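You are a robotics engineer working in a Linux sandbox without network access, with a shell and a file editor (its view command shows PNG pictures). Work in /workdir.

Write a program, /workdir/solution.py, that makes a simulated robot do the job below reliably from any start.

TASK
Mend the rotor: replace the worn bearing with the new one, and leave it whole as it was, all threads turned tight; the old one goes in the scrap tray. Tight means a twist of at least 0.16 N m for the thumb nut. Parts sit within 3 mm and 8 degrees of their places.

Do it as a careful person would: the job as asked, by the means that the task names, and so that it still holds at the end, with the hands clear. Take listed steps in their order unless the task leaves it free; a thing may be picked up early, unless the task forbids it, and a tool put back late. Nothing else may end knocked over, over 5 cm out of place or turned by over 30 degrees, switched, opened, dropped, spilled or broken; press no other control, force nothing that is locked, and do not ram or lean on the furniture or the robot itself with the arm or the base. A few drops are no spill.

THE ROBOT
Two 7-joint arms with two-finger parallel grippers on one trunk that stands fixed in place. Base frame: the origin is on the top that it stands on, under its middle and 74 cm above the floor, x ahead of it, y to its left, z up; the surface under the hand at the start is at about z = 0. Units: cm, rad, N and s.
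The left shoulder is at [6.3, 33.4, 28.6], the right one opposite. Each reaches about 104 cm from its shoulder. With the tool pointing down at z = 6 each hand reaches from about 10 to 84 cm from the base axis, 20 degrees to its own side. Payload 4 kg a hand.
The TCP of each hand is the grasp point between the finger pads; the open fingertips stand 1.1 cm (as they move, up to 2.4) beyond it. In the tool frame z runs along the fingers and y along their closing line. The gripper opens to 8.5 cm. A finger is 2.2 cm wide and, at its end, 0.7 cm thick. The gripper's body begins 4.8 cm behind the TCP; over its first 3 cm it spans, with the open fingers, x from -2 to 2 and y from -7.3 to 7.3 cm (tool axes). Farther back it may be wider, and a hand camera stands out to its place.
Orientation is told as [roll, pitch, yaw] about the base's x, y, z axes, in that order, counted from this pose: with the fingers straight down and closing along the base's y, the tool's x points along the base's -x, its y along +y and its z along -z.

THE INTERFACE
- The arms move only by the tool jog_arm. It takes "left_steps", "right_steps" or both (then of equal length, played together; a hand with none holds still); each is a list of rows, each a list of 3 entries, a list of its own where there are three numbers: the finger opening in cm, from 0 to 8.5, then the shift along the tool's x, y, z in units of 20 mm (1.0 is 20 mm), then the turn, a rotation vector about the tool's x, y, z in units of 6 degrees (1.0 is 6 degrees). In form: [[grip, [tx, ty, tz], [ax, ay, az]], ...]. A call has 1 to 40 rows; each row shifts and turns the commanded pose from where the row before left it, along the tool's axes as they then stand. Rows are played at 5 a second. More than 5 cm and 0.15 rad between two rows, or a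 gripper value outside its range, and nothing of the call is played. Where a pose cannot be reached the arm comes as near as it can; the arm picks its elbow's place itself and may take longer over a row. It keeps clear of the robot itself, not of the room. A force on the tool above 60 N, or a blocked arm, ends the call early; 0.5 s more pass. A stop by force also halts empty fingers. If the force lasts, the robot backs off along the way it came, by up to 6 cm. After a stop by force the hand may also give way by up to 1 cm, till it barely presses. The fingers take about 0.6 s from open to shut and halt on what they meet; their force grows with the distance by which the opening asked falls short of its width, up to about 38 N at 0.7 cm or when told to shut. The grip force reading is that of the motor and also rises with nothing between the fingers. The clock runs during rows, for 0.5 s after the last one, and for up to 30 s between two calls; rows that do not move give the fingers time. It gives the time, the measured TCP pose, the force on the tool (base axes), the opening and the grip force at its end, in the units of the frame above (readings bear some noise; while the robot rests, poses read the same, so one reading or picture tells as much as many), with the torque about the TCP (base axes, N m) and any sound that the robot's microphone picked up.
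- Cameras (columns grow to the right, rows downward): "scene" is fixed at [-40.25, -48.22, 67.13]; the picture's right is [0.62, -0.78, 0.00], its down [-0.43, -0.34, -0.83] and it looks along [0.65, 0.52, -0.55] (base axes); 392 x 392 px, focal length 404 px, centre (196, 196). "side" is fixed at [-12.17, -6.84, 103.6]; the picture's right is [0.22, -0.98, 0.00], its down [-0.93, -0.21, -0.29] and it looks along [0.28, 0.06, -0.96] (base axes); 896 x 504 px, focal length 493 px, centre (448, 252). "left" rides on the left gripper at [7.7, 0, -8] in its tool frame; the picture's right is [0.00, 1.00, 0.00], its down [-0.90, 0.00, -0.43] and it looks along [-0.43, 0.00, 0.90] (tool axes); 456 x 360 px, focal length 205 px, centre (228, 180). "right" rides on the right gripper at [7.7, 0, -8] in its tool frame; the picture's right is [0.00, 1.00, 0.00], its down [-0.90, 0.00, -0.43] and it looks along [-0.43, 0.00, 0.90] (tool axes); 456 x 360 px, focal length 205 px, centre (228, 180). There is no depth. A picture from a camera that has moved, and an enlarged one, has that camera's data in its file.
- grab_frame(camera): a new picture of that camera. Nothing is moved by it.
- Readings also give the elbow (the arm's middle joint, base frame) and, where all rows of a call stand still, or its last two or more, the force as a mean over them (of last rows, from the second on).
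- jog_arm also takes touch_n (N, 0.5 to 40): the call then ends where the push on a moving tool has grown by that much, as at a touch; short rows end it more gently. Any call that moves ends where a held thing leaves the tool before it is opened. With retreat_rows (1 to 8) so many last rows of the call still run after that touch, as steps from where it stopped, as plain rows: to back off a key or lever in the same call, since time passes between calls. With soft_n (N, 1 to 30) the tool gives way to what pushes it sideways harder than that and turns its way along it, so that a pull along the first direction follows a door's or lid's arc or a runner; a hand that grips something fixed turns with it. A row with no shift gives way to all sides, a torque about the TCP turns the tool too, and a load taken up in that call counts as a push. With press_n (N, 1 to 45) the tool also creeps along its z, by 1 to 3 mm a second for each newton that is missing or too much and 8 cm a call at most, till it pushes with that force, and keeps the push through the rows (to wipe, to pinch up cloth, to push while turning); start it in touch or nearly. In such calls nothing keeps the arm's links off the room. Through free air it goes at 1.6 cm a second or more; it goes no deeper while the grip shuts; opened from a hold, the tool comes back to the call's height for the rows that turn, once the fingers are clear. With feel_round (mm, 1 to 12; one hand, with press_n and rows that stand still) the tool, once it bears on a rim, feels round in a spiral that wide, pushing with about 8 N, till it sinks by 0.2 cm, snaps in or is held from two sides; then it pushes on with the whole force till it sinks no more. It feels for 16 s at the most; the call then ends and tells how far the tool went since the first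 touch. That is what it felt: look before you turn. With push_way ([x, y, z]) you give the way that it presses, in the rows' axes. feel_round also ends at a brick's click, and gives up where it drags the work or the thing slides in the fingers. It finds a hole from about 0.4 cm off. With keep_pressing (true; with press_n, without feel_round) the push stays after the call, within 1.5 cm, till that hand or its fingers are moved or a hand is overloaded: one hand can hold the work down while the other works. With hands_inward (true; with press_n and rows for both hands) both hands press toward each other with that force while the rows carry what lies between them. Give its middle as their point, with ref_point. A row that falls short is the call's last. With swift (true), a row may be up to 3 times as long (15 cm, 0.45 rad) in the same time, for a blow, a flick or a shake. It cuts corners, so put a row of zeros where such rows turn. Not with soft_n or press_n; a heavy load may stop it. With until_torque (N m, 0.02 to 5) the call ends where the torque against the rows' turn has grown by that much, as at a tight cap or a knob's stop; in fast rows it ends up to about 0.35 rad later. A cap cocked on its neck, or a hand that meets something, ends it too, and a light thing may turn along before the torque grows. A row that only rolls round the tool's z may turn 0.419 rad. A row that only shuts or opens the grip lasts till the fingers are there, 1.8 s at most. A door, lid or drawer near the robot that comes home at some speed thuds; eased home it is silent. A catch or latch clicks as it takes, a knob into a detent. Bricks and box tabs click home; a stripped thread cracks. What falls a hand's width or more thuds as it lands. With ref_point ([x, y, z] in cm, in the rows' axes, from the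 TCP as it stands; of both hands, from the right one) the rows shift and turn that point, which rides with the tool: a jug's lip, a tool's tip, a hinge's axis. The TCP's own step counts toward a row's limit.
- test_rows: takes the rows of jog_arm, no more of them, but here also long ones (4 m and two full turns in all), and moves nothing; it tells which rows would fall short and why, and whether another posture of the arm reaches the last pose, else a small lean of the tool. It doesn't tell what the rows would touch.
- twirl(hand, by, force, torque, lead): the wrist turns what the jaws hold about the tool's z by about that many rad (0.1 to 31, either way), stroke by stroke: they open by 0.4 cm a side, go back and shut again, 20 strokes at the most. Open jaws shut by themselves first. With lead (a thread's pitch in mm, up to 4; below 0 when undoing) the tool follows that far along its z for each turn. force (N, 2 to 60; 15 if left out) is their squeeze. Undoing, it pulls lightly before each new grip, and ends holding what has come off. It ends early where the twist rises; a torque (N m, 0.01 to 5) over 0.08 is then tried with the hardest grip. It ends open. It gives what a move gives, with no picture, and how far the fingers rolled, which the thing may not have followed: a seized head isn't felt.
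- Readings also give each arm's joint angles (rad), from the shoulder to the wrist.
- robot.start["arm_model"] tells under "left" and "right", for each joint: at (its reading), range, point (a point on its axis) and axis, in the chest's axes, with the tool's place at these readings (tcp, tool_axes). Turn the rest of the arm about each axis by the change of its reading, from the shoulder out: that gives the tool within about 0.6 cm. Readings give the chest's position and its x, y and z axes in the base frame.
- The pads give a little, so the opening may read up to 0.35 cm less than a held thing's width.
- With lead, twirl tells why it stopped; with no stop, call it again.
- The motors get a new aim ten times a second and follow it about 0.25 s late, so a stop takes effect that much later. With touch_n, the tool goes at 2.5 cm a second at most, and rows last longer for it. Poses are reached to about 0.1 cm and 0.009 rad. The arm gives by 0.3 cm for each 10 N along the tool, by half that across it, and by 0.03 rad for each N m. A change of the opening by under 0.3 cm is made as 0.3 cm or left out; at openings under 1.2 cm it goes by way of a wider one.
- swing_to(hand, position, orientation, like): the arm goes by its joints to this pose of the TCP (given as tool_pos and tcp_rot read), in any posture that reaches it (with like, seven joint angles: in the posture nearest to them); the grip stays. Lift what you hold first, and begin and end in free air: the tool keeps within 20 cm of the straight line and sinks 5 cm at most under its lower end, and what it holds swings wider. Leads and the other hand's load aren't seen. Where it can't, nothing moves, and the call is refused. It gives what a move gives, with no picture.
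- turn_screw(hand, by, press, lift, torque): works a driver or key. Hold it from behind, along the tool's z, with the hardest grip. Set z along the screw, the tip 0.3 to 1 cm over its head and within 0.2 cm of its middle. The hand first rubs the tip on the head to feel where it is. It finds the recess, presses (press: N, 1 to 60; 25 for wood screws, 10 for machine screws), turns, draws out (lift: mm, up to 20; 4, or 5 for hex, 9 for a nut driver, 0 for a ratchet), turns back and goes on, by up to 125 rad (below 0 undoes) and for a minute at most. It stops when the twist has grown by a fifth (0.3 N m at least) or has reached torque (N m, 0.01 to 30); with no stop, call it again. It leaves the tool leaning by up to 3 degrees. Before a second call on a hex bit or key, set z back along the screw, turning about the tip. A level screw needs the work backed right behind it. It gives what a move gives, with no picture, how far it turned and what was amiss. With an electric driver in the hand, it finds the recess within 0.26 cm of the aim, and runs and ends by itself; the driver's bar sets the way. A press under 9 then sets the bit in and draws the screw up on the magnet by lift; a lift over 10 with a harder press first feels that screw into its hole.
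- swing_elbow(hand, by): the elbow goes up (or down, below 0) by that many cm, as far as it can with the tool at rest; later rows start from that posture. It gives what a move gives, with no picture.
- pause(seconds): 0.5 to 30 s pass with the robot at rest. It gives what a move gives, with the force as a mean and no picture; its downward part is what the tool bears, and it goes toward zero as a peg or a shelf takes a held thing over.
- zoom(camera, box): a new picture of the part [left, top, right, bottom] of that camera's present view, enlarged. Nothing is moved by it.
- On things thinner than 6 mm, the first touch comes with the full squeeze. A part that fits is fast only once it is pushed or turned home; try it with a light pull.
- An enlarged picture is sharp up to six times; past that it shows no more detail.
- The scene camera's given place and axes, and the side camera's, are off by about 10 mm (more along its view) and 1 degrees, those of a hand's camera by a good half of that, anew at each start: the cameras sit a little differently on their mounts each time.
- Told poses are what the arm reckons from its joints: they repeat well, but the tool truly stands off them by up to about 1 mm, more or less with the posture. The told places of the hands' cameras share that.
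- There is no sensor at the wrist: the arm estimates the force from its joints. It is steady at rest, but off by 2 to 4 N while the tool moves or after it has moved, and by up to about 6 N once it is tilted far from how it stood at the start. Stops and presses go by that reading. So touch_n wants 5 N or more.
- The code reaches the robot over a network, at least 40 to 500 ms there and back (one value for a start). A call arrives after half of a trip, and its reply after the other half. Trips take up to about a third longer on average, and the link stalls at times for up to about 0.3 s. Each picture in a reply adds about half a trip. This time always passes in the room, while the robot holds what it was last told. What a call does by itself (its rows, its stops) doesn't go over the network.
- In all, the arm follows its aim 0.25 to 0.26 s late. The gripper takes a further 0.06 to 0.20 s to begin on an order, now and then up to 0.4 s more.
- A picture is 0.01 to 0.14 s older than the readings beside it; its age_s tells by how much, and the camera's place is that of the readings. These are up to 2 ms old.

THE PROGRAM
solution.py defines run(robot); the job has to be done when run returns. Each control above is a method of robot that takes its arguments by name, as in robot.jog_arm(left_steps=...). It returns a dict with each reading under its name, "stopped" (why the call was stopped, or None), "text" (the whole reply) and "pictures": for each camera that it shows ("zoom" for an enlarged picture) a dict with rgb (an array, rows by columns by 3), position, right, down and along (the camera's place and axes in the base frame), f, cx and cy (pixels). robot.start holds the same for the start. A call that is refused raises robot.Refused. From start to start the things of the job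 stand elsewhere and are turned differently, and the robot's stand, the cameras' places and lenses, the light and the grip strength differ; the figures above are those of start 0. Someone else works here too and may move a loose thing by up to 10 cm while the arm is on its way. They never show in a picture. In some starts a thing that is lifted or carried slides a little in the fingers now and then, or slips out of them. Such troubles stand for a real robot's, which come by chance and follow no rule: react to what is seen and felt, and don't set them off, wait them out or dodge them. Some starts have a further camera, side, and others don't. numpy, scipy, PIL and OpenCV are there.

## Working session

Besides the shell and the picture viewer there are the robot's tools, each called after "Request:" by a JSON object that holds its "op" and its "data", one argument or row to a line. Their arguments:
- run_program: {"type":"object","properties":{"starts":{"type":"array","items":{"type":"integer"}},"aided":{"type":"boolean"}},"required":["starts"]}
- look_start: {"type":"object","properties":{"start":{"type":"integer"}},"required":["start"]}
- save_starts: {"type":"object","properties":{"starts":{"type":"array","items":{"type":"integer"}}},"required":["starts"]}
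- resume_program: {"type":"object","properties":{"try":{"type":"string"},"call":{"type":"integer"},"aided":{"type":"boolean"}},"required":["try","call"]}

Start 0 reads:
clock: 0.0
left_tool_pos: [36.01, 10.82, 41.95]
left_tcp_rot: [0.0, 0.0, 0.0]
left_contact_force: [0.0, 0.0, 0.0]
left_moment: [0.0, 0.0, 0.0]
left_width: 8.52
left_grasp_force: 0.0
left_joint angles: [0.59, 0.145, -0.052, 1.342, 0.009, 1.655, 2.499]
left_elbow: [11.29, 30.09, 70.21]
right_tool_pos: [37.72, -26.36, 34.67]
right_tcp_rot: [0.0, -0.002, -0.002]
right_contact_force: [0.0, 0.0, 0.0]
right_moment: [0.0, 0.0, 0.0]
right_width: 8.52
right_grasp_force: 0.0
right_joint angles: [2.112, -0.546, 1.281, 1.726, 0.522, 1.583, 2.272]
right_elbow: [17.8, -50.79, 64.9]
chest position: [0.0, 0.01, 28.58]
chest axes: [[1.0, 0.0, 0.0], [0.0, 1.0, 0.0], [0.0, 0.0, 1.0]]
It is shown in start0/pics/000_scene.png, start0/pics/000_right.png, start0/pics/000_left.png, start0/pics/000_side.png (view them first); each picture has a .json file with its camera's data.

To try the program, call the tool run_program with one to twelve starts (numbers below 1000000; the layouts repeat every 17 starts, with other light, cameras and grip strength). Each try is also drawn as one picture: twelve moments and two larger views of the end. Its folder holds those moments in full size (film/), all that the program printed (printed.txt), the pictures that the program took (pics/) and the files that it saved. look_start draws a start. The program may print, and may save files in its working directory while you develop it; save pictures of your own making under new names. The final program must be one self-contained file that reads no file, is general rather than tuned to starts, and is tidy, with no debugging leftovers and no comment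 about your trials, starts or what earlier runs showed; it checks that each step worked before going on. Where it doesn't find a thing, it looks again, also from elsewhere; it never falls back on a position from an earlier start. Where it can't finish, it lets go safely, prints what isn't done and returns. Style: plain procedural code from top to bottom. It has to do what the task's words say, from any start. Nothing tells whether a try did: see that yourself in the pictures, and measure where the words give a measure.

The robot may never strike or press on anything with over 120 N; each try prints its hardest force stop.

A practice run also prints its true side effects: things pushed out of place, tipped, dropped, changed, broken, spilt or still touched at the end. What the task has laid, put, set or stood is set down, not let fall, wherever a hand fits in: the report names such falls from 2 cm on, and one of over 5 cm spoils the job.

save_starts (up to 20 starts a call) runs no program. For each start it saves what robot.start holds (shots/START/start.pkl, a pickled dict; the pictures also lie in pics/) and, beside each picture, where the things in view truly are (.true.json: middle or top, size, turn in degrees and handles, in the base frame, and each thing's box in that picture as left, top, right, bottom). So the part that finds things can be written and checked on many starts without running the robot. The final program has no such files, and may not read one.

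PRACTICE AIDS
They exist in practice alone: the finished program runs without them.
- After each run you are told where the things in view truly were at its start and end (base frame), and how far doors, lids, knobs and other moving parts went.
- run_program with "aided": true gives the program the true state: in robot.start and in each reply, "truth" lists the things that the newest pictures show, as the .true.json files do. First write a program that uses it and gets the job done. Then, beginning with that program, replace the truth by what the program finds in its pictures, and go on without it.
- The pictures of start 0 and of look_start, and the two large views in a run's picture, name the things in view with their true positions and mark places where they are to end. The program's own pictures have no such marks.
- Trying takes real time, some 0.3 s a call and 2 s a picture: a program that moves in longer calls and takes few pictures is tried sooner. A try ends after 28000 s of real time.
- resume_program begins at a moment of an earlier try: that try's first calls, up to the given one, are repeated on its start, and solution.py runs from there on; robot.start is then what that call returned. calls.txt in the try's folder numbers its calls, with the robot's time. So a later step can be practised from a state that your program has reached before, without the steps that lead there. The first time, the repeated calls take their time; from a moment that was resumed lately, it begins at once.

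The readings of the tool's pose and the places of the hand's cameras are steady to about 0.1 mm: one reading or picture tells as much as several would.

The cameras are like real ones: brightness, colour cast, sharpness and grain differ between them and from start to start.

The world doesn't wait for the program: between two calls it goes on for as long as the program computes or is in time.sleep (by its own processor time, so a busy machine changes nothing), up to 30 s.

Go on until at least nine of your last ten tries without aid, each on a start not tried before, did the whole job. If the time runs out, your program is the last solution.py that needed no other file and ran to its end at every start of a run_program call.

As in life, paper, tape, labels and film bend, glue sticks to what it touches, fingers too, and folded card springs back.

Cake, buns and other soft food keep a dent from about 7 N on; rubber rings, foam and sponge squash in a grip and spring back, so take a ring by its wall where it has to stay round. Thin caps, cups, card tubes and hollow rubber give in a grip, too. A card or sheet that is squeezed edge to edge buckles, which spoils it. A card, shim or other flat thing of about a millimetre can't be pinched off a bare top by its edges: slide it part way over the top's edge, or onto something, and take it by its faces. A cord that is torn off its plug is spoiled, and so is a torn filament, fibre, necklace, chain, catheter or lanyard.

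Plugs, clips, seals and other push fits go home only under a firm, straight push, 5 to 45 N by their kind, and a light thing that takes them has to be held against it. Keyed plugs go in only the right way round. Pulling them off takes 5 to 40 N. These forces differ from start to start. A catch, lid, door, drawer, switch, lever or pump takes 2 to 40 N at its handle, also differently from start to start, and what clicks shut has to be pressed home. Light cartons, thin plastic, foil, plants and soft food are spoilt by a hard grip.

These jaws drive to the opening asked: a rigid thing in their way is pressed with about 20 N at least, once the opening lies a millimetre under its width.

```bash
cd /workdir; ls -laR . | head -60; cat start0/pics/*.json; nproc; free -g; python3 -V
```

```text
.:
total 16
drwxr-xr-x  4 agent agent 4096 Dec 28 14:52 .
drwxr-xr-x 22 root  root  4096 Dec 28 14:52 ..
drwxr-xr-x  2 agent agent 4096 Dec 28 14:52 pics
drwxr-xr-x  3 agent agent 4096 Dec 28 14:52 start0

./pics:
total 8
drwxr-xr-x 2 agent agent 4096 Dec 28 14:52 .
drwxr-xr-x 4 agent agent 4096 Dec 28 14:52 ..

./start0:
total 12
drwxr-xr-x 3 agent agent 4096 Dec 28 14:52 .
drwxr-xr-x 4 agent agent 4096 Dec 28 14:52 ..
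drwxr-xr-x 2 agent agent 4096 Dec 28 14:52 pics

./start0/pics:
total 1372
drwxr-xr-x 2 agent agent   4096 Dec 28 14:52 .
drwxr-xr-x 3 agent agent   4096 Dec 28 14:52 ..
-rw-r--r-- 1 agent agent    191 Jan  1  1970 000_left.json
-rw-r--r-- 1 agent agent 241811 Jan  1  1970 000_left.png
-rw-r--r-- 1 agent agent    193 Jan  1  1970 000_right.json
-rw-r--r-- 1 agent agent 192447 Jan  1  1970 000_right.png
-rw-r--r-- 1 agent agent    197 Jan  1  1970 000_scene.json
-rw-r--r-- 1 agent agent 268219 Jan  1  1970 000_scene.png
-rw-r--r-- 1 agent agent    196 Jan  1  1970 000_side.json
-rw-r--r-- 1 agent agent 668492 Jan  1  1970 000_side.png
{"position": [28.25, 10.8, 49.93], "right": [0.0012, 1.0, 0.0015], "down": [0.9018, -0.0017, 0.4321], "along": [0.4321, 0.0009, -0.9018], "f": 204.6, "cx": 228.0, "cy": 180.0, "age_s": 0.051}{"position": [30.06, -26.37, 42.76], "right": [0.0021, 1.0, 0.0021], "down": [0.9016, -0.0028, 0.4325], "along": [0.4325, 0.0009, -0.9016], "f": 204.6, "cx": 228.0, "cy": 180.0, "age_s": 0.028}{"position": [-40.25, -48.22, 67.13], "right": [0.6221, -0.7829, 0.0], "down": [-0.4315, -0.3429, -0.8344], "along": [0.6532, 0.5191, -0.5512], "f": 404.5, "cx": 196.0, "cy": 196.0, "age_s": 0.034}{"position": [-12.17, -6.84, 103.6], "right": [0.2159, -0.9764, 0.0], "down": [-0.9343, -0.2066, -0.2904], "along": [0.2836, 0.0627, -0.9569], "f": 493.2, "cx": 448.0, "cy": 252.0, "age_s": 0.054}2
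               total        used        free      shared  buff/cache   available
Mem:               3           0           3           0           0           3
Swap:              0           0           0
Python 3.13.15
```

View /workdir/start0/pics/000_scene.png

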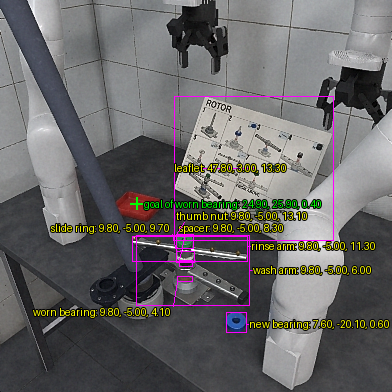

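View /workdir/start0/pics/000_right.png

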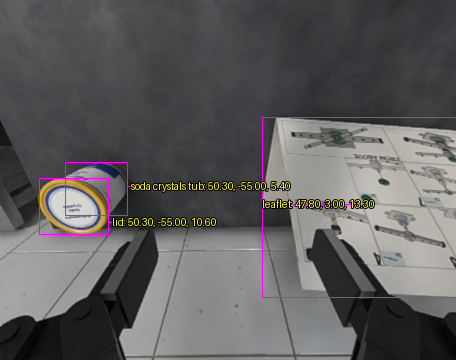

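View /workdir/start0/pics/000_left.png

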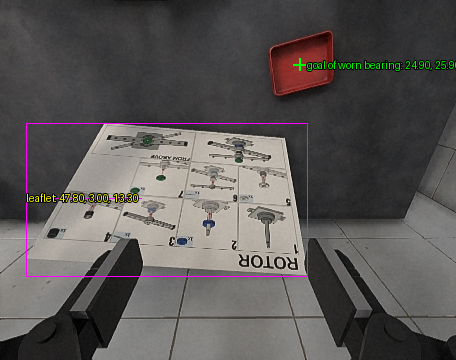

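View /workdir/start0/pics/000_side.png

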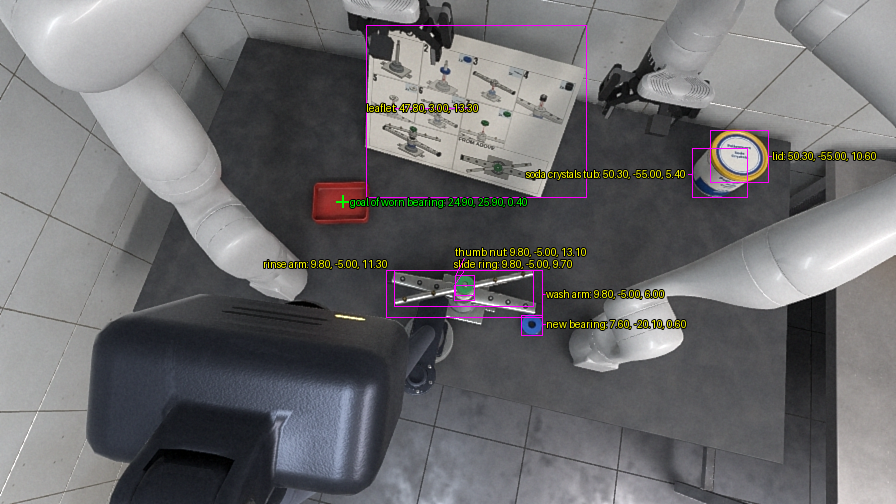

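Request:
{"op": "save_starts", "data": {
  "starts": [0,1,2,3,4,5,6,7,8,9,10,11,12,13,14,15,16]
}}

```text
shots/0: start.pkl, pics/000_scene.true.json, pics/000_right.true.json, pics/000_left.true.json, pics/000_side.true.json
shots/1: start.pkl, pics/000_scene.true.json, pics/000_right.true.json, pics/000_left.true.json, pics/000_side.true.json
shots/2: start.pkl, pics/000_scene.true.json, pics/000_right.true.json, pics/000_left.true.json, pics/000_side.true.json
shots/3: start.pkl, pics/000_scene.true.json, pics/000_right.true.json, pics/000_left.true.json, pics/000_side.true.json
shots/4: start.pkl, pics/000_scene.true.json, pics/000_right.true.json, pics/000_left.true.json, pics/000_side.true.json
shots/5: start.pkl, pics/000_scene.true.json, pics/000_right.true.json, pics/000_left.true.json, pics/000_side.true.json
shots/6: start.pkl, pics/000_scene.true.json, pics/000_right.true.json, pics/000_left.true.json, pics/000_side.true.json
shots/7: start.pkl, pics/000_scene.true.json, pics/000_right.true.json, pics/000_left.true.json, pics/000_side.true.json
shots/8: start.pkl, pics/000_scene.true.json, pics/000_right.true.json, pics/000_left.true.json, pics/000_side.true.json
shots/9: start.pkl, pics/000_scene.true.json, pics/000_right.true.json, pics/000_left.true.json, pics/000_side.true.json
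shots/10: start.pkl, pics/000_scene.true.json, pics/000_right.true.json, pics/000_left.true.json, pics/000_side.true.json
shots/11: start.pkl, pics/000_scene.true.json, pics/000_right.true.json, pics/000_left.true.json, pics/000_side.true.json
shots/12: start.pkl, pics/000_scene.true.json, pics/000_right.true.json, pics/000_left.true.json, pics/000_side.true.json
shots/13: start.pkl, pics/000_scene.true.json, pics/000_right.true.json, pics/000_left.true.json, pics/000_side.true.json
shots/14: start.pkl, pics/000_scene.true.json, pics/000_right.true.json, pics/000_left.true.json, pics/000_side.true.json
shots/15: start.pkl, pics/000_scene.true.json, pics/000_right.true.json, pics/000_left.true.json, pics/000_side.true.json
shots/16: start.pkl, pics/000_scene.true.json, pics/000_right.true.json, pics/000_left.true.json, pics/000_side.true.json
```

```bash
cd /workdir; ls -R shots/0; cat shots/0/pics/000_scene.true.json; echo; cat shots/0/pics/000_side.true.json; echo; python3 -c "
import pickle
d=pickle.load(open('shots/0/start.pkl','rb'))
for k,v in d.items():
    if k=='pictures':
        for c,p in v.items(): print(c,{a:(b.shape if a=='rgb' else b) for a,b in p.items()})
    else: print(k,':',v)
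"
```

```text
shots/0:
pics
start.pkl

shots/0/pics:
000_left.json
000_left.png
000_left.true.json
000_right.json
000_right.png
000_right.true.json
000_scene.json
000_scene.png
000_scene.true.json
000_side.json
000_side.png
000_side.true.json
{"time_s": 0.0, "things": [{"name": "new bearing", "centre": [7.6, -20.1, 0.6], "size": [4.2, 4.2, 1.2], "yaw": -156.0, "tilt": 0, "foot_top_z": [0.0, 1.2], "box": [226, 312, 246, 332]}, {"name": "wash arm", "centre": [9.8, -5.0, 6.0], "size": [31.6, 4.8, 2.6], "yaw": -90.0, "tilt": 0, "foot_top_z": [4.7, 7.3], "box": [136, 235, 249, 305]}, {"name": "spacer", "centre": [9.8, -5.0, 8.3], "size": [2.7, 2.7, 2.0], "yaw": -90.0, "tilt": 0, "foot_top_z": [7.3, 9.3], "box": [179, 260, 192, 266]}, {"name": "slide ring", "centre": [9.8, -5.0, 9.7], "size": [4.0, 4.0, 0.8], "yaw": -90.0, "tilt": 0, "foot_top_z": [9.3, 10.1], "box": [176, 251, 194, 262]}, {"name": "rinse arm", "centre": [9.8, -5.0, 11.3], "size": [27.0, 3.4, 2.5], "yaw": -65.0, "tilt": 0, "foot_top_z": [10.1, 12.6], "box": [132, 236, 247, 261]}, {"name": "thumb nut", "centre": [9.8, -5.0, 13.1], "size": [3.4, 3.4, 1.7], "yaw": -90.0, "tilt": 0, "foot_top_z": [12.2, 13.9], "box": [176, 234, 193, 248]}, {"name": "worn bearing", "centre": [9.8, -5.0, 4.1], "size": [4.2, 4.2, 1.2], "yaw": -90.0, "tilt": 0, "foot_top_z": [3.5, 4.7], "box": [177, 276, 192, 281]}, {"name": "scrap tray", "top": [24.9, 25.9, 0.4], "size": [11.4, 8.4], "yaw": -76.0}, {"name": "leaflet", "centre": [47.8, 3.0, 13.3], "size": [42.0, 19.3, 26.5], "yaw": -95.0, "tilt": 0, "foot_top_z": [0.0, 26.5], "box": [174, 96, 333, 240]}, {"name": "lid", "centre": [50.3, -55.0, 10.6], "size": [11.8, 11.8, 1.0], "yaw": -84.0, "tilt": 0, "foot_top_z": [10.2, 11.1]}, {"name": "soda crystals tub", "centre": [50.3, -55.0,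 5.4], "size": [11.0, 11.0, 10.7], "yaw": -84.0, "tilt": 0, "foot_top_z": [0.0, 10.7]}]}
{"time_s": 0.0, "things": [{"name": "new bearing", "centre": [7.6, -20.1, 0.6], "size": [4.2, 4.2, 1.2], "yaw": -156.0, "tilt": 0, "foot_top_z": [0.0, 1.2], "box": [521, 315, 542, 335]}, {"name": "wash arm", "centre": [9.8, -5.0, 6.0], "size": [31.6, 4.8, 2.6], "yaw": -90.0, "tilt": 0, "foot_top_z": [4.7, 7.3], "box": [386, 270, 542, 317]}, {"name": "spacer", "centre": [9.8, -5.0, 8.3], "size": [2.7, 2.7, 2.0], "yaw": -90.0, "tilt": 0, "foot_top_z": [7.3, 9.3]}, {"name": "slide ring", "centre": [9.8, -5.0, 9.7], "size": [4.0, 4.0, 0.8], "yaw": -90.0, "tilt": 0, "foot_top_z": [9.3, 10.1], "box": [454, 285, 474, 300]}, {"name": "rinse arm", "centre": [9.8, -5.0, 11.3], "size": [27.0, 3.4, 2.5], "yaw": -65.0, "tilt": 0, "foot_top_z": [10.1, 12.6], "box": [394, 270, 533, 306]}, {"name": "thumb nut", "centre": [9.8, -5.0, 13.1], "size": [3.4, 3.4, 1.7], "yaw": -90.0, "tilt": 0, "foot_top_z": [12.2, 13.9], "box": [455, 275, 474, 295]}, {"name": "worn bearing", "centre": [9.8, -5.0, 4.1], "size": [4.2, 4.2, 1.2], "yaw": -90.0, "tilt": 0, "foot_top_z": [3.5, 4.7]}, {"name": "scrap tray", "top": [24.9, 25.9, 0.4], "size": [11.4, 8.4], "yaw": -76.0}, {"name": "leaflet", "centre": [47.8, 3.0, 13.3], "size": [42.0, 19.3, 26.5], "yaw": -95.0, "tilt": 0, "foot_top_z": [0.0, 26.5], "box": [366, 25, 586, 197]}, {"name": "lid", "centre": [50.3, -55.0, 10.6], "size": [11.8, 11.8, 1.0], "yaw": -84.0, "tilt": 0, "foot_top_z": [10.2, 11.1], "box": [710, 130, 768, 182]}, {"name": "soda crystals tub", "centre": [50.3, -55.0, 5.4], "size": [11.0, 11.0, 10.7], "yaw": -84.0, "tilt": 0, "foot_top_z": [0.0, 10.7], "box": [692, 148, 747, 197]}]}
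stopped : None
text : clock: 0.0
left_tool_pos: [36.01, 10.82, 41.95]
left_tcp_rot: [0.0, 0.0, 0.0]
left_contact_force: [0.0, 0.0, 0.0]
left_moment: [0.0, 0.0, 0.0]
left_width: 8.52
left_grasp_force: 0.0
left_joint angles: [0.59, 0.145, -0.052, 1.342, 0.009, 1.655, 2.499]
left_elbow: [11.29, 30.09, 70.21]
right_tool_pos: [37.72, -26.36, 34.67]
right_tcp_rot: [0.0, -0.002, -0.002]
right_contact_force: [0.0, 0.0, 0.0]
right_moment: [0.0, 0.0, 0.0]
right_width: 8.52
right_grasp_force: 0.0
right_joint angles: [2.112, -0.546, 1.281, 1.726, 0.522, 1.583, 2.272]
right_elbow: [17.8, -50.79, 64.9]
chest position: [0.0, 0.01, 28.58]
chest axes: [[1.0, 0.0, 0.0], [0.0, 1.0, 0.0], [0.0, 0.0, 1.0]]
clock : 0.0
left_tool_pos : [36.01, 10.82, 41.95]
left_tcp_rot : [0.0, 0.0, 0.0]
left_contact_force : [0.0, 0.0, 0.0]
left_moment : [0.0, 0.0, 0.0]
left_width : 8.52
left_grasp_force : 0.0
left_joint angles : [0.59, 0.145, -0.052, 1.342, 0.009, 1.655, 2.499]
left_elbow : [11.29, 30.09, 70.21]
right_tool_pos : [37.72, -26.36, 34.67]
right_tcp_rot : [0.0, -0.002, -0.002]
right_contact_force : [0.0, 0.0, 0.0]
right_moment : [0.0, 0.0, 0.0]
right_width : 8.52
right_grasp_force : 0.0
right_joint angles : [2.112, -0.546, 1.281, 1.726, 0.522, 1.583, 2.272]
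right_elbow : [17.8, -50.79, 64.9]
chest position : [0.0, 0.01, 28.58]
chest axes : [[1.0, 0.0, 0.0], [0.0, 1.0, 0.0], [0.0, 0.0, 1.0]]
scene {'position': array([-40.25, -48.22,  67.13]), 'right': array([ 0.6221, -0.7829,  0.    ]), 'down': array([-0.4315, -0.3429, -0.8344]), 'along': array([ 0.6532,  0.5191, -0.5512]), 'f': 404.5, 'cx': 196.0, 'cy': 196.0, 'age_s': 0.034, 'rgb': (392, 392, 3)}
right {'position': array([ 30.06, -26.37,  42.76]), 'right': array([0.0021, 1.    , 0.0021]), 'down': array([ 0.9016, -0.0028,  0.4325]), 'along': array([ 4.325e-01,  9.000e-04, -9.016e-01]), 'f': 204.6, 'cx': 228.0, 'cy': 180.0, 'age_s': 0.028, 'rgb': (360, 456, 3)}
left {'position': array([28.25, 10.8 , 49.93]), 'right': array([0.0012, 1.    , 0.0015]), 'down': array([ 0.9018, -0.0017,  0.4321]), 'along': array([ 4.321e-01,  9.000e-04, -9.018e-01]), 'f': 204.6, 'cx': 228.0, 'cy': 180.0, 'age_s': 0.051, 'rgb': (360, 456, 3)}
side {'position': array([-12.17,  -6.84, 103.6 ]), 'right': array([ 0.2159, -0.9764,  0.    ]), 'down': array([-0.9343, -0.2066, -0.2904]), 'along': array([ 0.2836,  0.0627, -0.9569]), 'f': 493.2, 'cx': 448.0, 'cy': 252.0, 'age_s': 0.054, 'rgb': (504, 896, 3)}
arm_model : {'left': {'at': [0.59079, 0.14451, -0.05236, 1.34146, 0.0082, 1.65527, 2.49966], 'range': [[-3.05433, 3.05433], [-2.19911, 2.19911], [-3.05433, 3.05433], [0.03491, 2.53073], [-3.05433, 3.05433], [-2.04204, 2.04204], [-3.05433, 3.05433]], 'point': [[6.0, 33.0, -12.83], [6.3, 33.45, 0.0], [9.17, 32.29, 20.82], [11.3, 30.09, 41.65], [27.56, 17.15, 43.42], [36.0, 10.82, 44.32], [36.0, 10.81, 27.58]], 'axis': [[0.0, 0.0, -1.0], [0.557, 0.8305, 0.0], [0.1195, -0.0802, 0.9896], [0.5992, 0.8006, -0.0075], [0.7981, -0.5965, 0.0849], [0.5986, 0.801, 0.0007], [0.0008, 0.0002, -1.0]], 'slides': [False,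 False, False, False, False, False, False], 'tcp': [36.01, 10.81, 13.37], 'tool_axes': [[-1.0, -0.0001, -0.0008], [-0.0001, 1.0, 0.0002], [0.0008, 0.0002, -1.0]]}, 'right': {'at': [2.11115, -0.54542, 1.28107, 1.72631, 0.52098, 1.58336, 2.27277], 'range': [[-3.05433, 3.05433], [-2.19911, 2.19911], [-3.05433, 3.05433], [0.03491, 2.53073], [-3.05433, 3.05433], [-2.04204, 2.04204], [-3.05433, 3.05433]], 'point': [[6.0, -33.0, -12.83], [6.46, -32.72, 0.0], [12.62, -41.75, 17.99], [17.81, -50.76, 36.29], [30.86, -34.5, 36.9], [37.69, -26.41, 37.05], [37.7, -26.39, 20.3]], 'axis': [[0.0, 0.0, 1.0], [-0.8575, -0.5145, 0.0], [-0.2669, 0.4449, -0.8549], [-0.6665, 0.5555, 0.4972], [-0.6464, -0.7629, -0.014], [-0.763, 0.6464, -0.0006], [-0.0014, -0.0007, 1.0]], 'slides': [False, False, False, False, False, False, False], 'tcp': [37.72, -26.38, 6.1], 'tool_axes': [[-1.0, 0.0009, -0.0014], [0.0009, 1.0, 0.0007], [0.0014, 0.0007, -1.0]]}}
```

```bash
cd /workdir; cat > summ.py <<'E'
import pickle,json,glob,sys,os
for s in [int(a) for a in sys.argv[1:]]:
    d=pickle.load(open(f'shots/{s}/start.pkl','rb'))
    print('==',s,'cams',list(d['pictures']),'L',d['left_tool_pos'],d['left_tcp_rot'],'R',d['right_tool_pos'],d['right_tcp_rot'],'chest',d['chest position'], 'sh',d['arm_model']['left']['point'][0])
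    for c,p in d['pictures'].items():
        if c in('scene','side'): print('    ',c,p['position'],p['along'],p['f'],p['rgb'].shape)
        else: print('    ',c,p['f'],p['rgb'].shape)
    th={}
    for f in glob.glob(f'shots/{s}/pics/*.true.json'):
        for t in json.load(open(f))['things']: th.setdefault(t['name'],t)
    for n,t in th.items(): print('   %-18s'%n,t.get('centre',t.get('top')),t['size'],t['yaw'],t.get('foot_top_z'))
E
python3 summ.py 1 2 3 4 5 6 7 8
```

```text
== 1 cams ['scene', 'right', 'left', 'side'] L [36.74, 8.24, 40.87] [-0.002, -0.002, 0.0] R [49.56, -40.92, 33.74] [0.0, -0.002, 0.0] chest [-0.0, 0.01, 28.57] sh [6.0, 33.0, -12.83]
     scene [ -4.01  -6.41 109.08] [ 0.1962  0.0765 -0.9776] 434.2 (392, 392, 3)
     right 204.6 (360, 456, 3)
     left 204.6 (360, 456, 3)
     side [ 46.24  -3.69 143.08] [-0.2711  0.0271 -0.9622] 692.4 (504, 896, 3)
   new bearing        [19.3, -12.6, 0.6] [4.2, 4.2, 1.2] 50.0 [0.0, 1.2]
   wash arm           [9.8, -5.0, 6.0] [31.6, 4.8, 2.6] -90.0 [4.7, 7.3]
   slide ring         [9.8, -5.0, 9.7] [4.0, 4.0, 0.8] -90.0 [9.3, 10.1]
   rinse arm          [9.8, -5.0, 11.3] [27.0, 3.4, 2.5] -65.0 [10.1, 12.6]
   thumb nut          [9.8, -5.0, 13.1] [3.4, 3.4, 1.7] -90.0 [12.2, 13.9]
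   scrap tray         [13.1, 13.4, 0.4] [11.4, 8.4] -64.0 None
   lid                [50.3, -55.0, 10.6] [11.8, 11.8, 1.0] -84.0 [10.2, 11.1]
   soda crystals tub  [50.3, -55.0, 5.4] [11.0, 11.0, 10.7] -84.0 [0.0, 10.7]
   leaflet            [52.1, -0.1, 13.3] [42.0, 19.3, 26.5] -90.0 [0.0, 26.5]
== 2 cams ['scene', 'right', 'left', 'side'] L [32.56, 18.75, 40.8] [0.0, 0.0, 0.0] R [36.27, -10.04, 41.21] [0.0, 0.0, 0.0] chest [0.01, -0.02, 28.59] sh [6.0, 33.0, -12.83]
     scene [-33.44 -80.63  87.22] [ 0.4304  0.7023 -0.5671] 538.5 (392, 392, 3)
     right 204.6 (360, 456, 3)
     left 204.6 (360, 456, 3)
     side [-16.69   8.21 134.57] [ 0.297  -0.048  -0.9537] 692.4 (504, 896, 3)
   new bearing        [18.4, 3.4, 0.6] [4.2, 4.2, 1.2] -129.0 [0.0, 1.2]
   wash arm           [9.8, -5.0, 6.0] [31.6, 4.8, 2.6] -90.0 [4.7, 7.3]
   spacer             [9.8, -5.0, 8.3] [2.7, 2.7, 2.0] -90.0 [7.3, 9.3]
   slide ring         [9.8, -5.0, 9.7] [4.0, 4.0, 0.8] -90.0 [9.3, 10.1]
   rinse arm          [9.8, -5.0, 11.3] [27.0, 3.4, 2.5] -65.0 [10.1, 12.6]
   thumb nut          [9.8, -5.0, 13.1] [3.4, 3.4, 1.7] -90.0 [12.2, 13.9]
   worn bearing       [9.8, -5.0, 4.1] [4.2, 4.2, 1.2] -90.0 [3.5, 4.7]
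   scrap tray         [18.0, 21.9, 0.4] [11.4, 8.4] -106.0 None
   leaflet            [49.0, 2.1, 13.3] [42.0, 19.3, 26.5] -81.0 [0.0, 26.5]
== 3 cams ['scene', 'right', 'left', 'side'] L [54.29, -2.59, 32.97] [0.0, 0.0, 0.0] R [38.18, -49.73, 36.95] [0.0, 0.0, 0.0] chest [-0.01, 0.01, 28.59] sh [6.0, 33.0, -12.83]
     scene [ 30.97   1.75 102.89] [-0.1309 -0.3348 -0.9331] 461.3 (392, 392, 3)
     right 204.6 (360, 456, 3)
     left 204.6 (360, 456, 3)
     side [ 27.73 -91.72  74.68] [-0.1755  0.7351 -0.6549] 692.4 (504, 896, 3)
   new bearing        [33.1, -32.7, 0.6] [4.2, 4.2, 1.2] -63.0 [0.0, 1.2]
   wash arm           [10.5, -24.9, 6.0] [31.6, 4.8, 2.6] -45.0 [4.7, 7.3]
   spacer             [10.5, -24.9, 8.3] [2.7, 2.7, 2.0] -45.0 [7.3, 9.3]
   slide ring         [10.5, -24.9, 9.7] [4.0, 4.0, 0.8] -45.0 [9.3, 10.1]
   rinse arm          [10.5, -24.9, 11.3] [27.0, 3.4, 2.5] -20.0 [10.1, 12.6]
   thumb nut          [10.5, -24.9, 13.1] [3.4, 3.4, 1.7] -45.0 [12.2, 13.9]
   worn bearing       [10.5, -24.9, 4.1] [4.2, 4.2, 1.2] -45.0 [3.5, 4.7]
   scrap tray         [16.9, -10.1, 0.4] [11.4, 8.4] 177.0 None
   leaflet            [43.7, -6.2, 13.3] [42.0, 19.3, 26.5] -51.0 [0.0, 26.5]
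   lid                [74.5, -31.6, 10.6] [11.8, 11.8, 1.0] -39.0 [10.2, 11.1]
== 4 cams ['scene', 'right', 'left', 'side'] L [34.21, 15.7, 41.85] [0.0, 0.0, 0.0] R [48.31, -25.1, 33.06] [0.0, -0.003, -0.001] chest [0.01, 0.02, 28.59] sh [6.0, 33.0, -12.83]
     scene [-43.65 -70.15 103.95] [ 0.5076  0.5409 -0.6707] 519.8 (392, 392, 3)
     right 204.6 (360, 456, 3)
     left 204.6 (360, 456, 3)
     side [ -4.52  -6.53 109.49] [ 0.1867  0.0306 -0.9819] 504.7 (504, 896, 3)
   new bearing        [5.0, -15.3, 0.6] [4.2, 4.2, 1.2] -54.0 [0.0, 1.2]
   wash arm           [9.8, -5.0, 6.0] [31.6, 4.8, 2.6] -90.0 [4.7, 7.3]
   spacer             [9.8, -5.0, 8.3] [2.7, 2.7, 2.0] -90.0 [7.3, 9.3]
   slide ring         [9.8, -5.0, 9.7] [4.0, 4.0, 0.8] -90.0 [9.3, 10.1]
   rinse arm          [9.8, -5.0, 11.3] [27.0, 3.4, 2.5] -65.0 [10.1, 12.6]
   thumb nut          [9.8, -5.0, 13.1] [3.4, 3.4, 1.7] -90.0 [12.2, 13.9]
   scrap tray         [21.3, 28.0, 0.4] [11.4, 8.4] -79.0 None
   leaflet            [48.3, -3.0, 13.3] [42.0, 19.3, 26.5] -90.0 [0.0, 26.5]
   lid                [50.3, -55.0, 10.6] [11.8, 11.8, 1.0] -84.0 [10.2, 11.1]
   soda crystals tub  [50.3, -55.0, 5.4] [11.0, 11.0, 10.7] -84.0 [0.0, 10.7]
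== 5 cams ['scene', 'right', 'left', 'side'] L [53.98, 6.52, 33.0] [0.0, -0.002, -0.002] R [38.86, -24.67, 37.57] [0.0, -0.002, -0.002] chest [0.0, 0.0, 28.58] sh [6.0, 33.0, -12.83]
     scene [-15.43   8.59 133.91] [ 0.3217 -0.0775 -0.9437] 538.5 (392, 392, 3)
     right 204.6 (360, 456, 3)
     left 204.6 (360, 456, 3)
     side [ 40.88 -13.53 100.19] [-0.2964  0.1801 -0.9379] 554.3 (504, 896, 3)
   new bearing        [32.3, -21.4, 0.6] [4.2, 4.2, 1.2] -148.0 [0.0, 1.2]
   wash arm           [9.8, -5.0, 6.0] [31.6, 4.8, 2.6] -90.0 [4.7, 7.3]
   slide ring         [9.8, -5.0, 9.7] [4.0, 4.0, 0.8] -90.0 [9.3, 10.1]
   rinse arm          [9.8, -5.0, 11.3] [27.0, 3.4, 2.5] -65.0 [10.1, 12.6]
   thumb nut          [9.8, -5.0, 13.1] [3.4, 3.4, 1.7] -90.0 [12.2, 13.9]
   scrap tray         [25.0, 20.1, 0.4] [11.4, 8.4] -58.0 None
   leaflet            [50.2, -0.7, 13.3] [42.0, 19.3, 26.5] -91.0 [0.0, 26.5]
   lid                [50.3, -55.0, 10.6] [11.8, 11.8, 1.0] -84.0 [10.2, 11.1]
== 6 cams ['scene', 'right', 'left', 'side'] L [37.71, 50.92, 39.88] [0.0, 0.0, 0.0] R [37.62, -0.15, 29.9] [0.001, -0.002, 0.002] chest [-0.0, -0.01, 28.57] sh [6.0, 33.0, -12.83]
     scene [57.63 42.65 96.36] [-0.4524 -0.4277 -0.7826] 538.5 (392, 392, 3)
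     right 204.6 (360, 456, 3)
     left 204.6 (360, 456, 3)
     side [ 50.25   6.   142.57] [-0.3006 -0.0597 -0.9519] 692.4 (504, 896, 3)
   new bearing        [-0.2, 9.5, 0.6] [4.2, 4.2, 1.2] -90.0 [0.0, 1.2]
   wash arm           [15.2, 10.0, 6.0] [31.6, 4.8, 2.6] 90.0 [4.7, 7.3]
   slide ring         [15.2, 10.0, 9.7] [4.0, 4.0, 0.8] 90.0 [9.3, 10.1]
   rinse arm          [15.2, 10.0, 11.3] [27.0, 3.4, 2.5] 115.0 [10.1, 12.6]
   thumb nut          [15.2, 10.0, 13.1] [3.4, 3.4, 1.7] 90.0 [12.2, 13.9]
   scrap tray         [4.2, -15.8, 0.4] [11.4, 8.4] 101.0 None
== 7 cams ['scene', 'right', 'left', 'side'] L [41.02, 35.72, 40.64] [-0.002, 0.0, 0.004] R [37.21, -5.2, 39.8] [-0.001, 0.002, 0.0] chest [-0.02, 0.0, 28.58] sh [6.0, 33.0, -12.83]
     scene [-42.16 -41.72  68.34] [ 0.6802  0.5356 -0.5005] 433.1 (392, 392, 3)
     right 204.6 (360, 456, 3)
     left 204.6 (360, 456, 3)
     side [-10.75  16.74 105.49] [ 0.3122 -0.0459 -0.9489] 539.8 (504, 896, 3)
   new bearing        [27.5, -18.5, 0.6] [4.2, 4.2, 1.2] 72.0 [0.0, 1.2]
   wash arm           [9.8, 5.0, 6.0] [31.6, 4.8, 2.6] -90.0 [4.7, 7.3]
   spacer             [9.8, 5.0, 8.3] [2.7, 2.7, 2.0] -90.0 [7.3, 9.3]
   slide ring         [9.8, 5.0, 9.7] [4.0, 4.0, 0.8] -90.0 [9.3, 10.1]
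   rinse arm          [9.8, 5.0, 11.3] [27.0, 3.4, 2.5] -65.0 [10.1, 12.6]
   thumb nut          [9.8, 5.0, 13.1] [3.4, 3.4, 1.7] -90.0 [12.2, 13.9]
   scrap tray         [23.6, 25.1, 0.4] [11.4, 8.4] -127.0 None
   leaflet            [50.0, -6.7, 13.3] [42.0, 19.3, 26.5] -97.0 [0.0, 26.5]
== 8 cams ['scene', 'right', 'left', 'side'] L [45.36, 7.55, 34.49] [-0.002, 0.0, 0.0] R [35.99, -28.66, 34.05] [0.0, 0.0, 0.0] chest [-0.0, -0.0, 28.57] sh [6.0, 33.0, -12.83]
     scene [ -4.98  -2.43 103.95] [ 0.3009 -0.0257 -0.9533] 498.1 (392, 392, 3)
     right 204.6 (360, 456, 3)
     left 204.6 (360, 456, 3)
     side [ 46.75  -2.41 137.09] [-0.2939  0.0123 -0.9558] 692.4 (504, 896, 3)
   new bearing        [18.6, -20.7, 0.6] [4.2, 4.2, 1.2] -161.0 [0.0, 1.2]
   wash arm           [9.8, -5.0, 6.0] [31.6, 4.8, 2.6] -90.0 [4.7, 7.3]
   slide ring         [9.8, -5.0, 9.7] [4.0, 4.0, 0.8] -90.0 [9.3, 10.1]
   rinse arm          [9.8, -5.0, 11.3] [27.0, 3.4, 2.5] -65.0 [10.1, 12.6]
   thumb nut          [9.8, -5.0, 13.1] [3.4, 3.4, 1.7] -90.0 [12.2, 13.9]
   scrap tray         [22.1, 17.8, 0.4] [11.4, 8.4] -95.0 None
   leaflet            [52.1, 6.9, 13.3] [42.0, 19.3, 26.5] -91.0 [0.0, 26.5]
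   lid                [50.3, -55.0, 10.6] [11.8, 11.8, 1.0] -84.0 [10.2, 11.1]
   soda crystals tub  [50.3, -55.0, 5.4] [11.0, 11.0, 10.7] -84.0 [0.0, 10.7]
```

```bash
cd /workdir; python3 summ.py 9 10 11 12 13 14 15 16
```

```text
== 9 cams ['scene', 'right', 'left', 'side'] L [53.81, -7.62, 29.87] [0.0, 0.0, 0.0] R [40.15, -44.61, 41.61] [0.0, 0.0, 0.0] chest [-0.01, 0.0, 28.56] sh [6.0, 33.0, -12.83]
     scene [-18.57  41.43  78.69] [ 0.4216 -0.5728 -0.7029] 340.6 (392, 392, 3)
     right 204.6 (360, 456, 3)
     left 204.6 (360, 456, 3)
     side [ 52.26 -20.77 106.82] [-0.403   0.1722 -0.8989] 692.4 (504, 896, 3)
   new bearing        [11.2, -11.4, 0.6] [4.2, 4.2, 1.2] -117.0 [0.0, 1.2]
   wash arm           [15.2, 0.0, 6.0] [31.6, 4.8, 2.6] 90.0 [4.7, 7.3]
   slide ring         [15.2, 0.0, 9.7] [4.0, 4.0, 0.8] 90.0 [9.3, 10.1]
   rinse arm          [15.2, 0.0, 11.3] [27.0, 3.4, 2.5] 115.0 [10.1, 12.6]
   thumb nut          [15.2, 0.0, 13.1] [3.4, 3.4, 1.7] 90.0 [12.2, 13.9]
   scrap tray         [0.4, -15.9, 0.4] [11.4, 8.4] 83.0 None
== 10 cams ['scene', 'right', 'left', 'side'] L [30.3, 45.08, 41.34] [0.0, 0.0, 0.0] R [37.56, 1.57, 34.92] [-0.002, 0.0, 0.004] chest [-0.01, 0.01, 28.59] sh [6.0, 33.0, -12.83]
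     scene [-18.98 -25.38  86.17] [ 0.4484  0.4811 -0.7533] 413.0 (392, 392, 3)
     right 204.6 (360, 456, 3)
     left 204.6 (360, 456, 3)
     side [-33.13  13.02 130.94] [ 0.3771 -0.0052 -0.9262] 692.4 (504, 896, 3)
   new bearing        [22.9, 1.5, 0.6] [4.2, 4.2, 1.2] 103.0 [0.0, 1.2]
   wash arm           [9.8, 5.0, 6.0] [31.6, 4.8, 2.6] -90.0 [4.7, 7.3]
   slide ring         [9.8, 5.0, 9.7] [4.0, 4.0, 0.8] -90.0 [9.3, 10.1]
   rinse arm          [9.8, 5.0, 11.3] [27.0, 3.4, 2.5] -65.0 [10.1, 12.6]
   thumb nut          [9.8, 5.0, 13.1] [3.4, 3.4, 1.7] -90.0 [12.2, 13.9]
   worn bearing       [9.8, 5.0, 4.1] [4.2, 4.2, 1.2] -90.0 [3.5, 4.7]
   scrap tray         [26.1, 31.1, 0.4] [11.4, 8.4] -128.0 None
   leaflet            [49.8, 9.3, 13.3] [42.0, 19.3, 26.5] -91.0 [0.0, 26.5]
== 11 cams ['scene', 'right', 'left', 'side'] L [33.77, 16.54, 40.67] [0.0, 0.0, 0.0] R [35.15, -13.42, 38.82] [0.0, 0.0, 0.0] chest [-0.01, -0.0, 28.57] sh [6.0, 33.0, -12.83]
     scene [-42.87 -43.47  63.87] [ 0.6814  0.5353 -0.4991] 403.1 (392, 392, 3)
     right 204.6 (360, 456, 3)
     left 204.6 (360, 456, 3)
     side [-13.17  21.91 101.59] [ 0.2992 -0.246  -0.9219] 538.8 (504, 896, 3)
   new bearing        [30.7, -11.8, 0.6] [4.2, 4.2, 1.2] 0.0 [0.0, 1.2]
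   wash arm           [9.8, -5.0, 6.0] [31.6, 4.8, 2.6] -90.0 [4.7, 7.3]
   spacer             [9.8, -5.0, 8.3] [2.7, 2.7, 2.0] -90.0 [7.3, 9.3]
   slide ring         [9.8, -5.0, 9.7] [4.0, 4.0, 0.8] -90.0 [9.3, 10.1]
   rinse arm          [9.8, -5.0, 11.3] [27.0, 3.4, 2.5] -65.0 [10.1, 12.6]
   thumb nut          [9.8, -5.0, 13.1] [3.4, 3.4, 1.7] -90.0 [12.2, 13.9]
   worn bearing       [9.8, -5.0, 4.1] [4.2, 4.2, 1.2] -90.0 [3.5, 4.7]
   scrap tray         [19.1, 25.0, 0.4] [11.4, 8.4] -124.0 None
   leaflet            [50.5, -9.5, 13.3] [42.0, 19.3, 26.5] -95.0 [0.0, 26.5]
== 12 cams ['scene', 'right', 'left', 'side'] L [38.26, 49.67, 36.71] [0.0, 0.0, 0.002] R [37.6, 1.89, 34.48] [0.0, -0.002, 0.0] chest [0.02, -0.01, 28.58] sh [6.0, 33.0, -12.83]
     scene [-52.25  11.54  70.07] [ 0.7704  0.0931 -0.6307] 399.5 (392, 392, 3)
     right 204.6 (360, 456, 3)
     left 204.6 (360, 456, 3)
     side [ 41.85  42.17 100.86] [-0.2582 -0.2982 -0.9189] 600.8 (504, 896, 3)
   new bearing        [3.5, -8.3, 0.6] [4.2, 4.2, 1.2] 48.0 [0.0, 1.2]
   wash arm           [3.4, 17.8, 6.0] [31.6, 4.8, 2.6] -135.0 [4.7, 7.3]
   spacer             [3.4, 17.8, 8.3] [2.7, 2.7, 2.0] -135.0 [7.3, 9.3]
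   slide ring         [3.4, 17.8, 9.7] [4.0, 4.0, 0.8] -146.0 [9.3, 10.1]
   rinse arm          [3.4, 17.8, 11.3] [27.0, 3.4, 2.5] -133.0 [10.1, 12.6]
   thumb nut          [3.4, 17.8, 13.1] [3.4, 3.4, 1.7] -135.0 [12.2, 13.9]
   worn bearing       [3.4, 17.8, 4.1] [4.2, 4.2, 1.2] -135.0 [3.5, 4.7]
   scrap tray         [31.6, 32.6, 0.4] [11.4, 8.4] -149.0 None
   leaflet            [36.5, 1.2, 13.3] [42.0, 19.3, 26.5] -147.0 [0.0, 26.5]
== 13 cams ['scene', 'right', 'left', 'side'] L [41.49, 19.92, 37.36] [0.0, 0.0, 0.0] R [35.95, -10.98, 41.77] [0.0, 0.0, 0.0] chest [-0.01, -0.02, 28.58] sh [6.0, 33.0, -12.83]
     scene [  52.54 -148.12   54.51] [-0.2467  0.9416 -0.2292] 538.5 (392, 392, 3)
     right 204.6 (360, 456, 3)
     left 204.6 (360, 456, 3)
     side [-12.8   49.47  90.87] [ 0.2971 -0.5637 -0.7707] 643.7 (504, 896, 3)
   new bearing        [22.0, -21.3, 0.6] [4.2, 4.2, 1.2] 120.0 [0.0, 1.2]
   wash arm           [9.8, 0.0, 6.0] [31.6, 4.8, 2.6] -90.0 [4.7, 7.3]
   spacer             [9.8, 0.0, 8.3] [2.7, 2.7, 2.0] -90.0 [7.3, 9.3]
   slide ring         [9.8, 0.0, 9.7] [4.0, 4.0, 0.8] -90.0 [9.3, 10.1]
   rinse arm          [9.8, 0.0, 11.3] [27.0, 3.4, 2.5] -65.0 [10.1, 12.6]
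   thumb nut          [9.8, 0.0, 13.1] [3.4, 3.4, 1.7] -90.0 [12.2, 13.9]
   scrap tray         [28.7, 26.5, 0.4] [11.4, 8.4] -66.0 None
   leaflet            [50.5, -7.4, 13.3] [42.0, 19.3, 26.5] -89.0 [0.0, 26.5]
== 14 cams ['scene', 'right', 'left', 'side'] L [36.93, 7.34, 34.35] [0.0, 0.0, 0.0] R [35.82, -28.88, 39.38] [-0.002, 0.002, -0.002] chest [-0.02, -0.01, 28.56] sh [6.0, 33.0, -12.83]
     scene [-26.    46.86  79.7 ] [ 0.456  -0.6336 -0.625 ] 469.0 (392, 392, 3)
     right 204.6 (360, 456, 3)
     left 204.6 (360, 456, 3)
     side [-17.42 -18.78 136.32] [ 0.278   0.0968 -0.9557] 692.4 (504, 896, 3)
   new bearing        [16.0, -18.8, 0.6] [4.2, 4.2, 1.2] 21.0 [0.0, 1.2]
   wash arm           [9.8, -5.0, 6.0] [31.6, 4.8, 2.6] -90.0 [4.7, 7.3]
   slide ring         [9.8, -5.0, 9.7] [4.0, 4.0, 0.8] -90.0 [9.3, 10.1]
   rinse arm          [9.8, -5.0, 11.3] [27.0, 3.4, 2.5] -65.0 [10.1, 12.6]
   thumb nut          [9.8, -5.0, 13.1] [3.4, 3.4, 1.7] -90.0 [12.2, 13.9]
   scrap tray         [27.8, 19.6, 0.4] [11.4, 8.4] -68.0 None
   leaflet            [50.6, 3.4, 13.3] [42.0, 19.3, 26.5] -89.0 [0.0, 26.5]
   lid                [50.3, -55.0, 10.6] [11.8, 11.8, 1.0] -84.0 [10.2, 11.1]
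== 15 cams ['scene', 'right', 'left', 'side'] L [32.36, 32.69, 42.64] [0.002, 0.0, 0.002] R [37.6, 1.74, 34.82] [0.0, 0.002, 0.0] chest [0.01, -0.01, 28.58] sh [6.0, 33.0, -12.83]
     scene [-33.37 -39.09  73.45] [ 0.5655  0.5557 -0.6095] 438.2 (392, 392, 3)
     right 204.6 (360, 456, 3)
     left 204.6 (360, 456, 3)
     side [-14.97  23.21  99.4 ] [ 0.3421 -0.1797 -0.9223] 615.1 (504, 896, 3)
   new bearing        [18.7, -21.1, 0.6] [4.2, 4.2, 1.2] -159.0 [0.0, 1.2]
   wash arm           [9.8, 5.0, 6.0] [31.6, 4.8, 2.6] -90.0 [4.7, 7.3]
   spacer             [9.8, 5.0, 8.3] [2.7, 2.7, 2.0] -90.0 [7.3, 9.3]
   slide ring         [9.8, 5.0, 9.7] [4.0, 4.0, 0.8] -90.0 [9.3, 10.1]
   rinse arm          [9.8, 5.0, 11.3] [27.0, 3.4, 2.5] -65.0 [10.1, 12.6]
   thumb nut          [9.8, 5.0, 13.1] [3.4, 3.4, 1.7] -90.0 [12.2, 13.9]
   scrap tray         [21.2, 33.6, 0.4] [11.4, 8.4] -90.0 None
   leaflet            [51.4, 9.2, 13.3] [42.0, 19.3, 26.5] -88.0 [0.0, 26.5]
== 16 cams ['scene', 'right', 'left', 'side'] L [54.34, -0.56, 34.89] [0.0, 0.0, 0.0] R [38.27, -51.46, 42.13] [0.0, 0.0, -0.002] chest [0.0, -0.01, 28.56] sh [6.0, 33.0, -12.83]
     scene [ 77.97 -53.88  89.41] [-0.5983  0.4472 -0.6649] 415.6 (392, 392, 3)
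     right 204.6 (360, 456, 3)
     left 204.6 (360, 456, 3)
     side [ 41.42   3.3  114.84] [-0.2883 -0.0143 -0.9574] 692.4 (504, 896, 3)
   new bearing        [14.8, 6.6, 0.6] [4.2, 4.2, 1.2] -117.0 [0.0, 1.2]
   wash arm           [10.2, -5.0, 6.0] [31.6, 4.8, 2.6] 90.0 [4.7, 7.3]
   slide ring         [10.2, -5.0, 9.7] [4.0, 4.0, 0.8] 90.0 [9.3, 10.1]
   rinse arm          [10.2, -5.0, 11.3] [27.0, 3.4, 2.5] 115.0 [10.1, 12.6]
   thumb nut          [10.2, -5.0, 13.1] [3.4, 3.4, 1.7] 90.0 [12.2, 13.9]
   scrap tray         [3.1, -19.3, 0.4] [11.4, 8.4] 85.0 None
```

```bash
cd /workdir; cat > mont.py <<'E'
import sys
from PIL import Image, ImageDraw
def mont(files,out,cols,w,h,labels=None):
    rows=(len(files)+cols-1)//cols
    M=Image.new('RGB',(cols*w,rows*h))
    for i,f in enumerate(files):
        im=Image.open(f).convert('RGB') if isinstance(f,str) else f
        s=min(w/im.width,h/im.height)
        im=im.resize((int(im.width*s),int(im.height*s)),Image.LANCZOS)
        ImageDraw.Draw(im).text((3,3),str(labels[i] if labels else i),fill=(255,255,0))
        M.paste(im,((i%cols)*w,(i//cols)*h))
    M.save(out)
if __name__=='__main__':
    mont([f'shots/{s}/pics/000_scene.png' for s in range(17)],'/tmp/scene.png',5,392,392)
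    mont([f'shots/{s}/pics/000_side.png' for s in range(9)],'/tmp/side1.png',3,640,360)
    mont([f'shots/{s}/pics/000_side.png' for s in range(9,17)],'/tmp/side2.png',3,640,360,labels=range(9,17))
E
python3 mont.py
```

```text
(no output)
```

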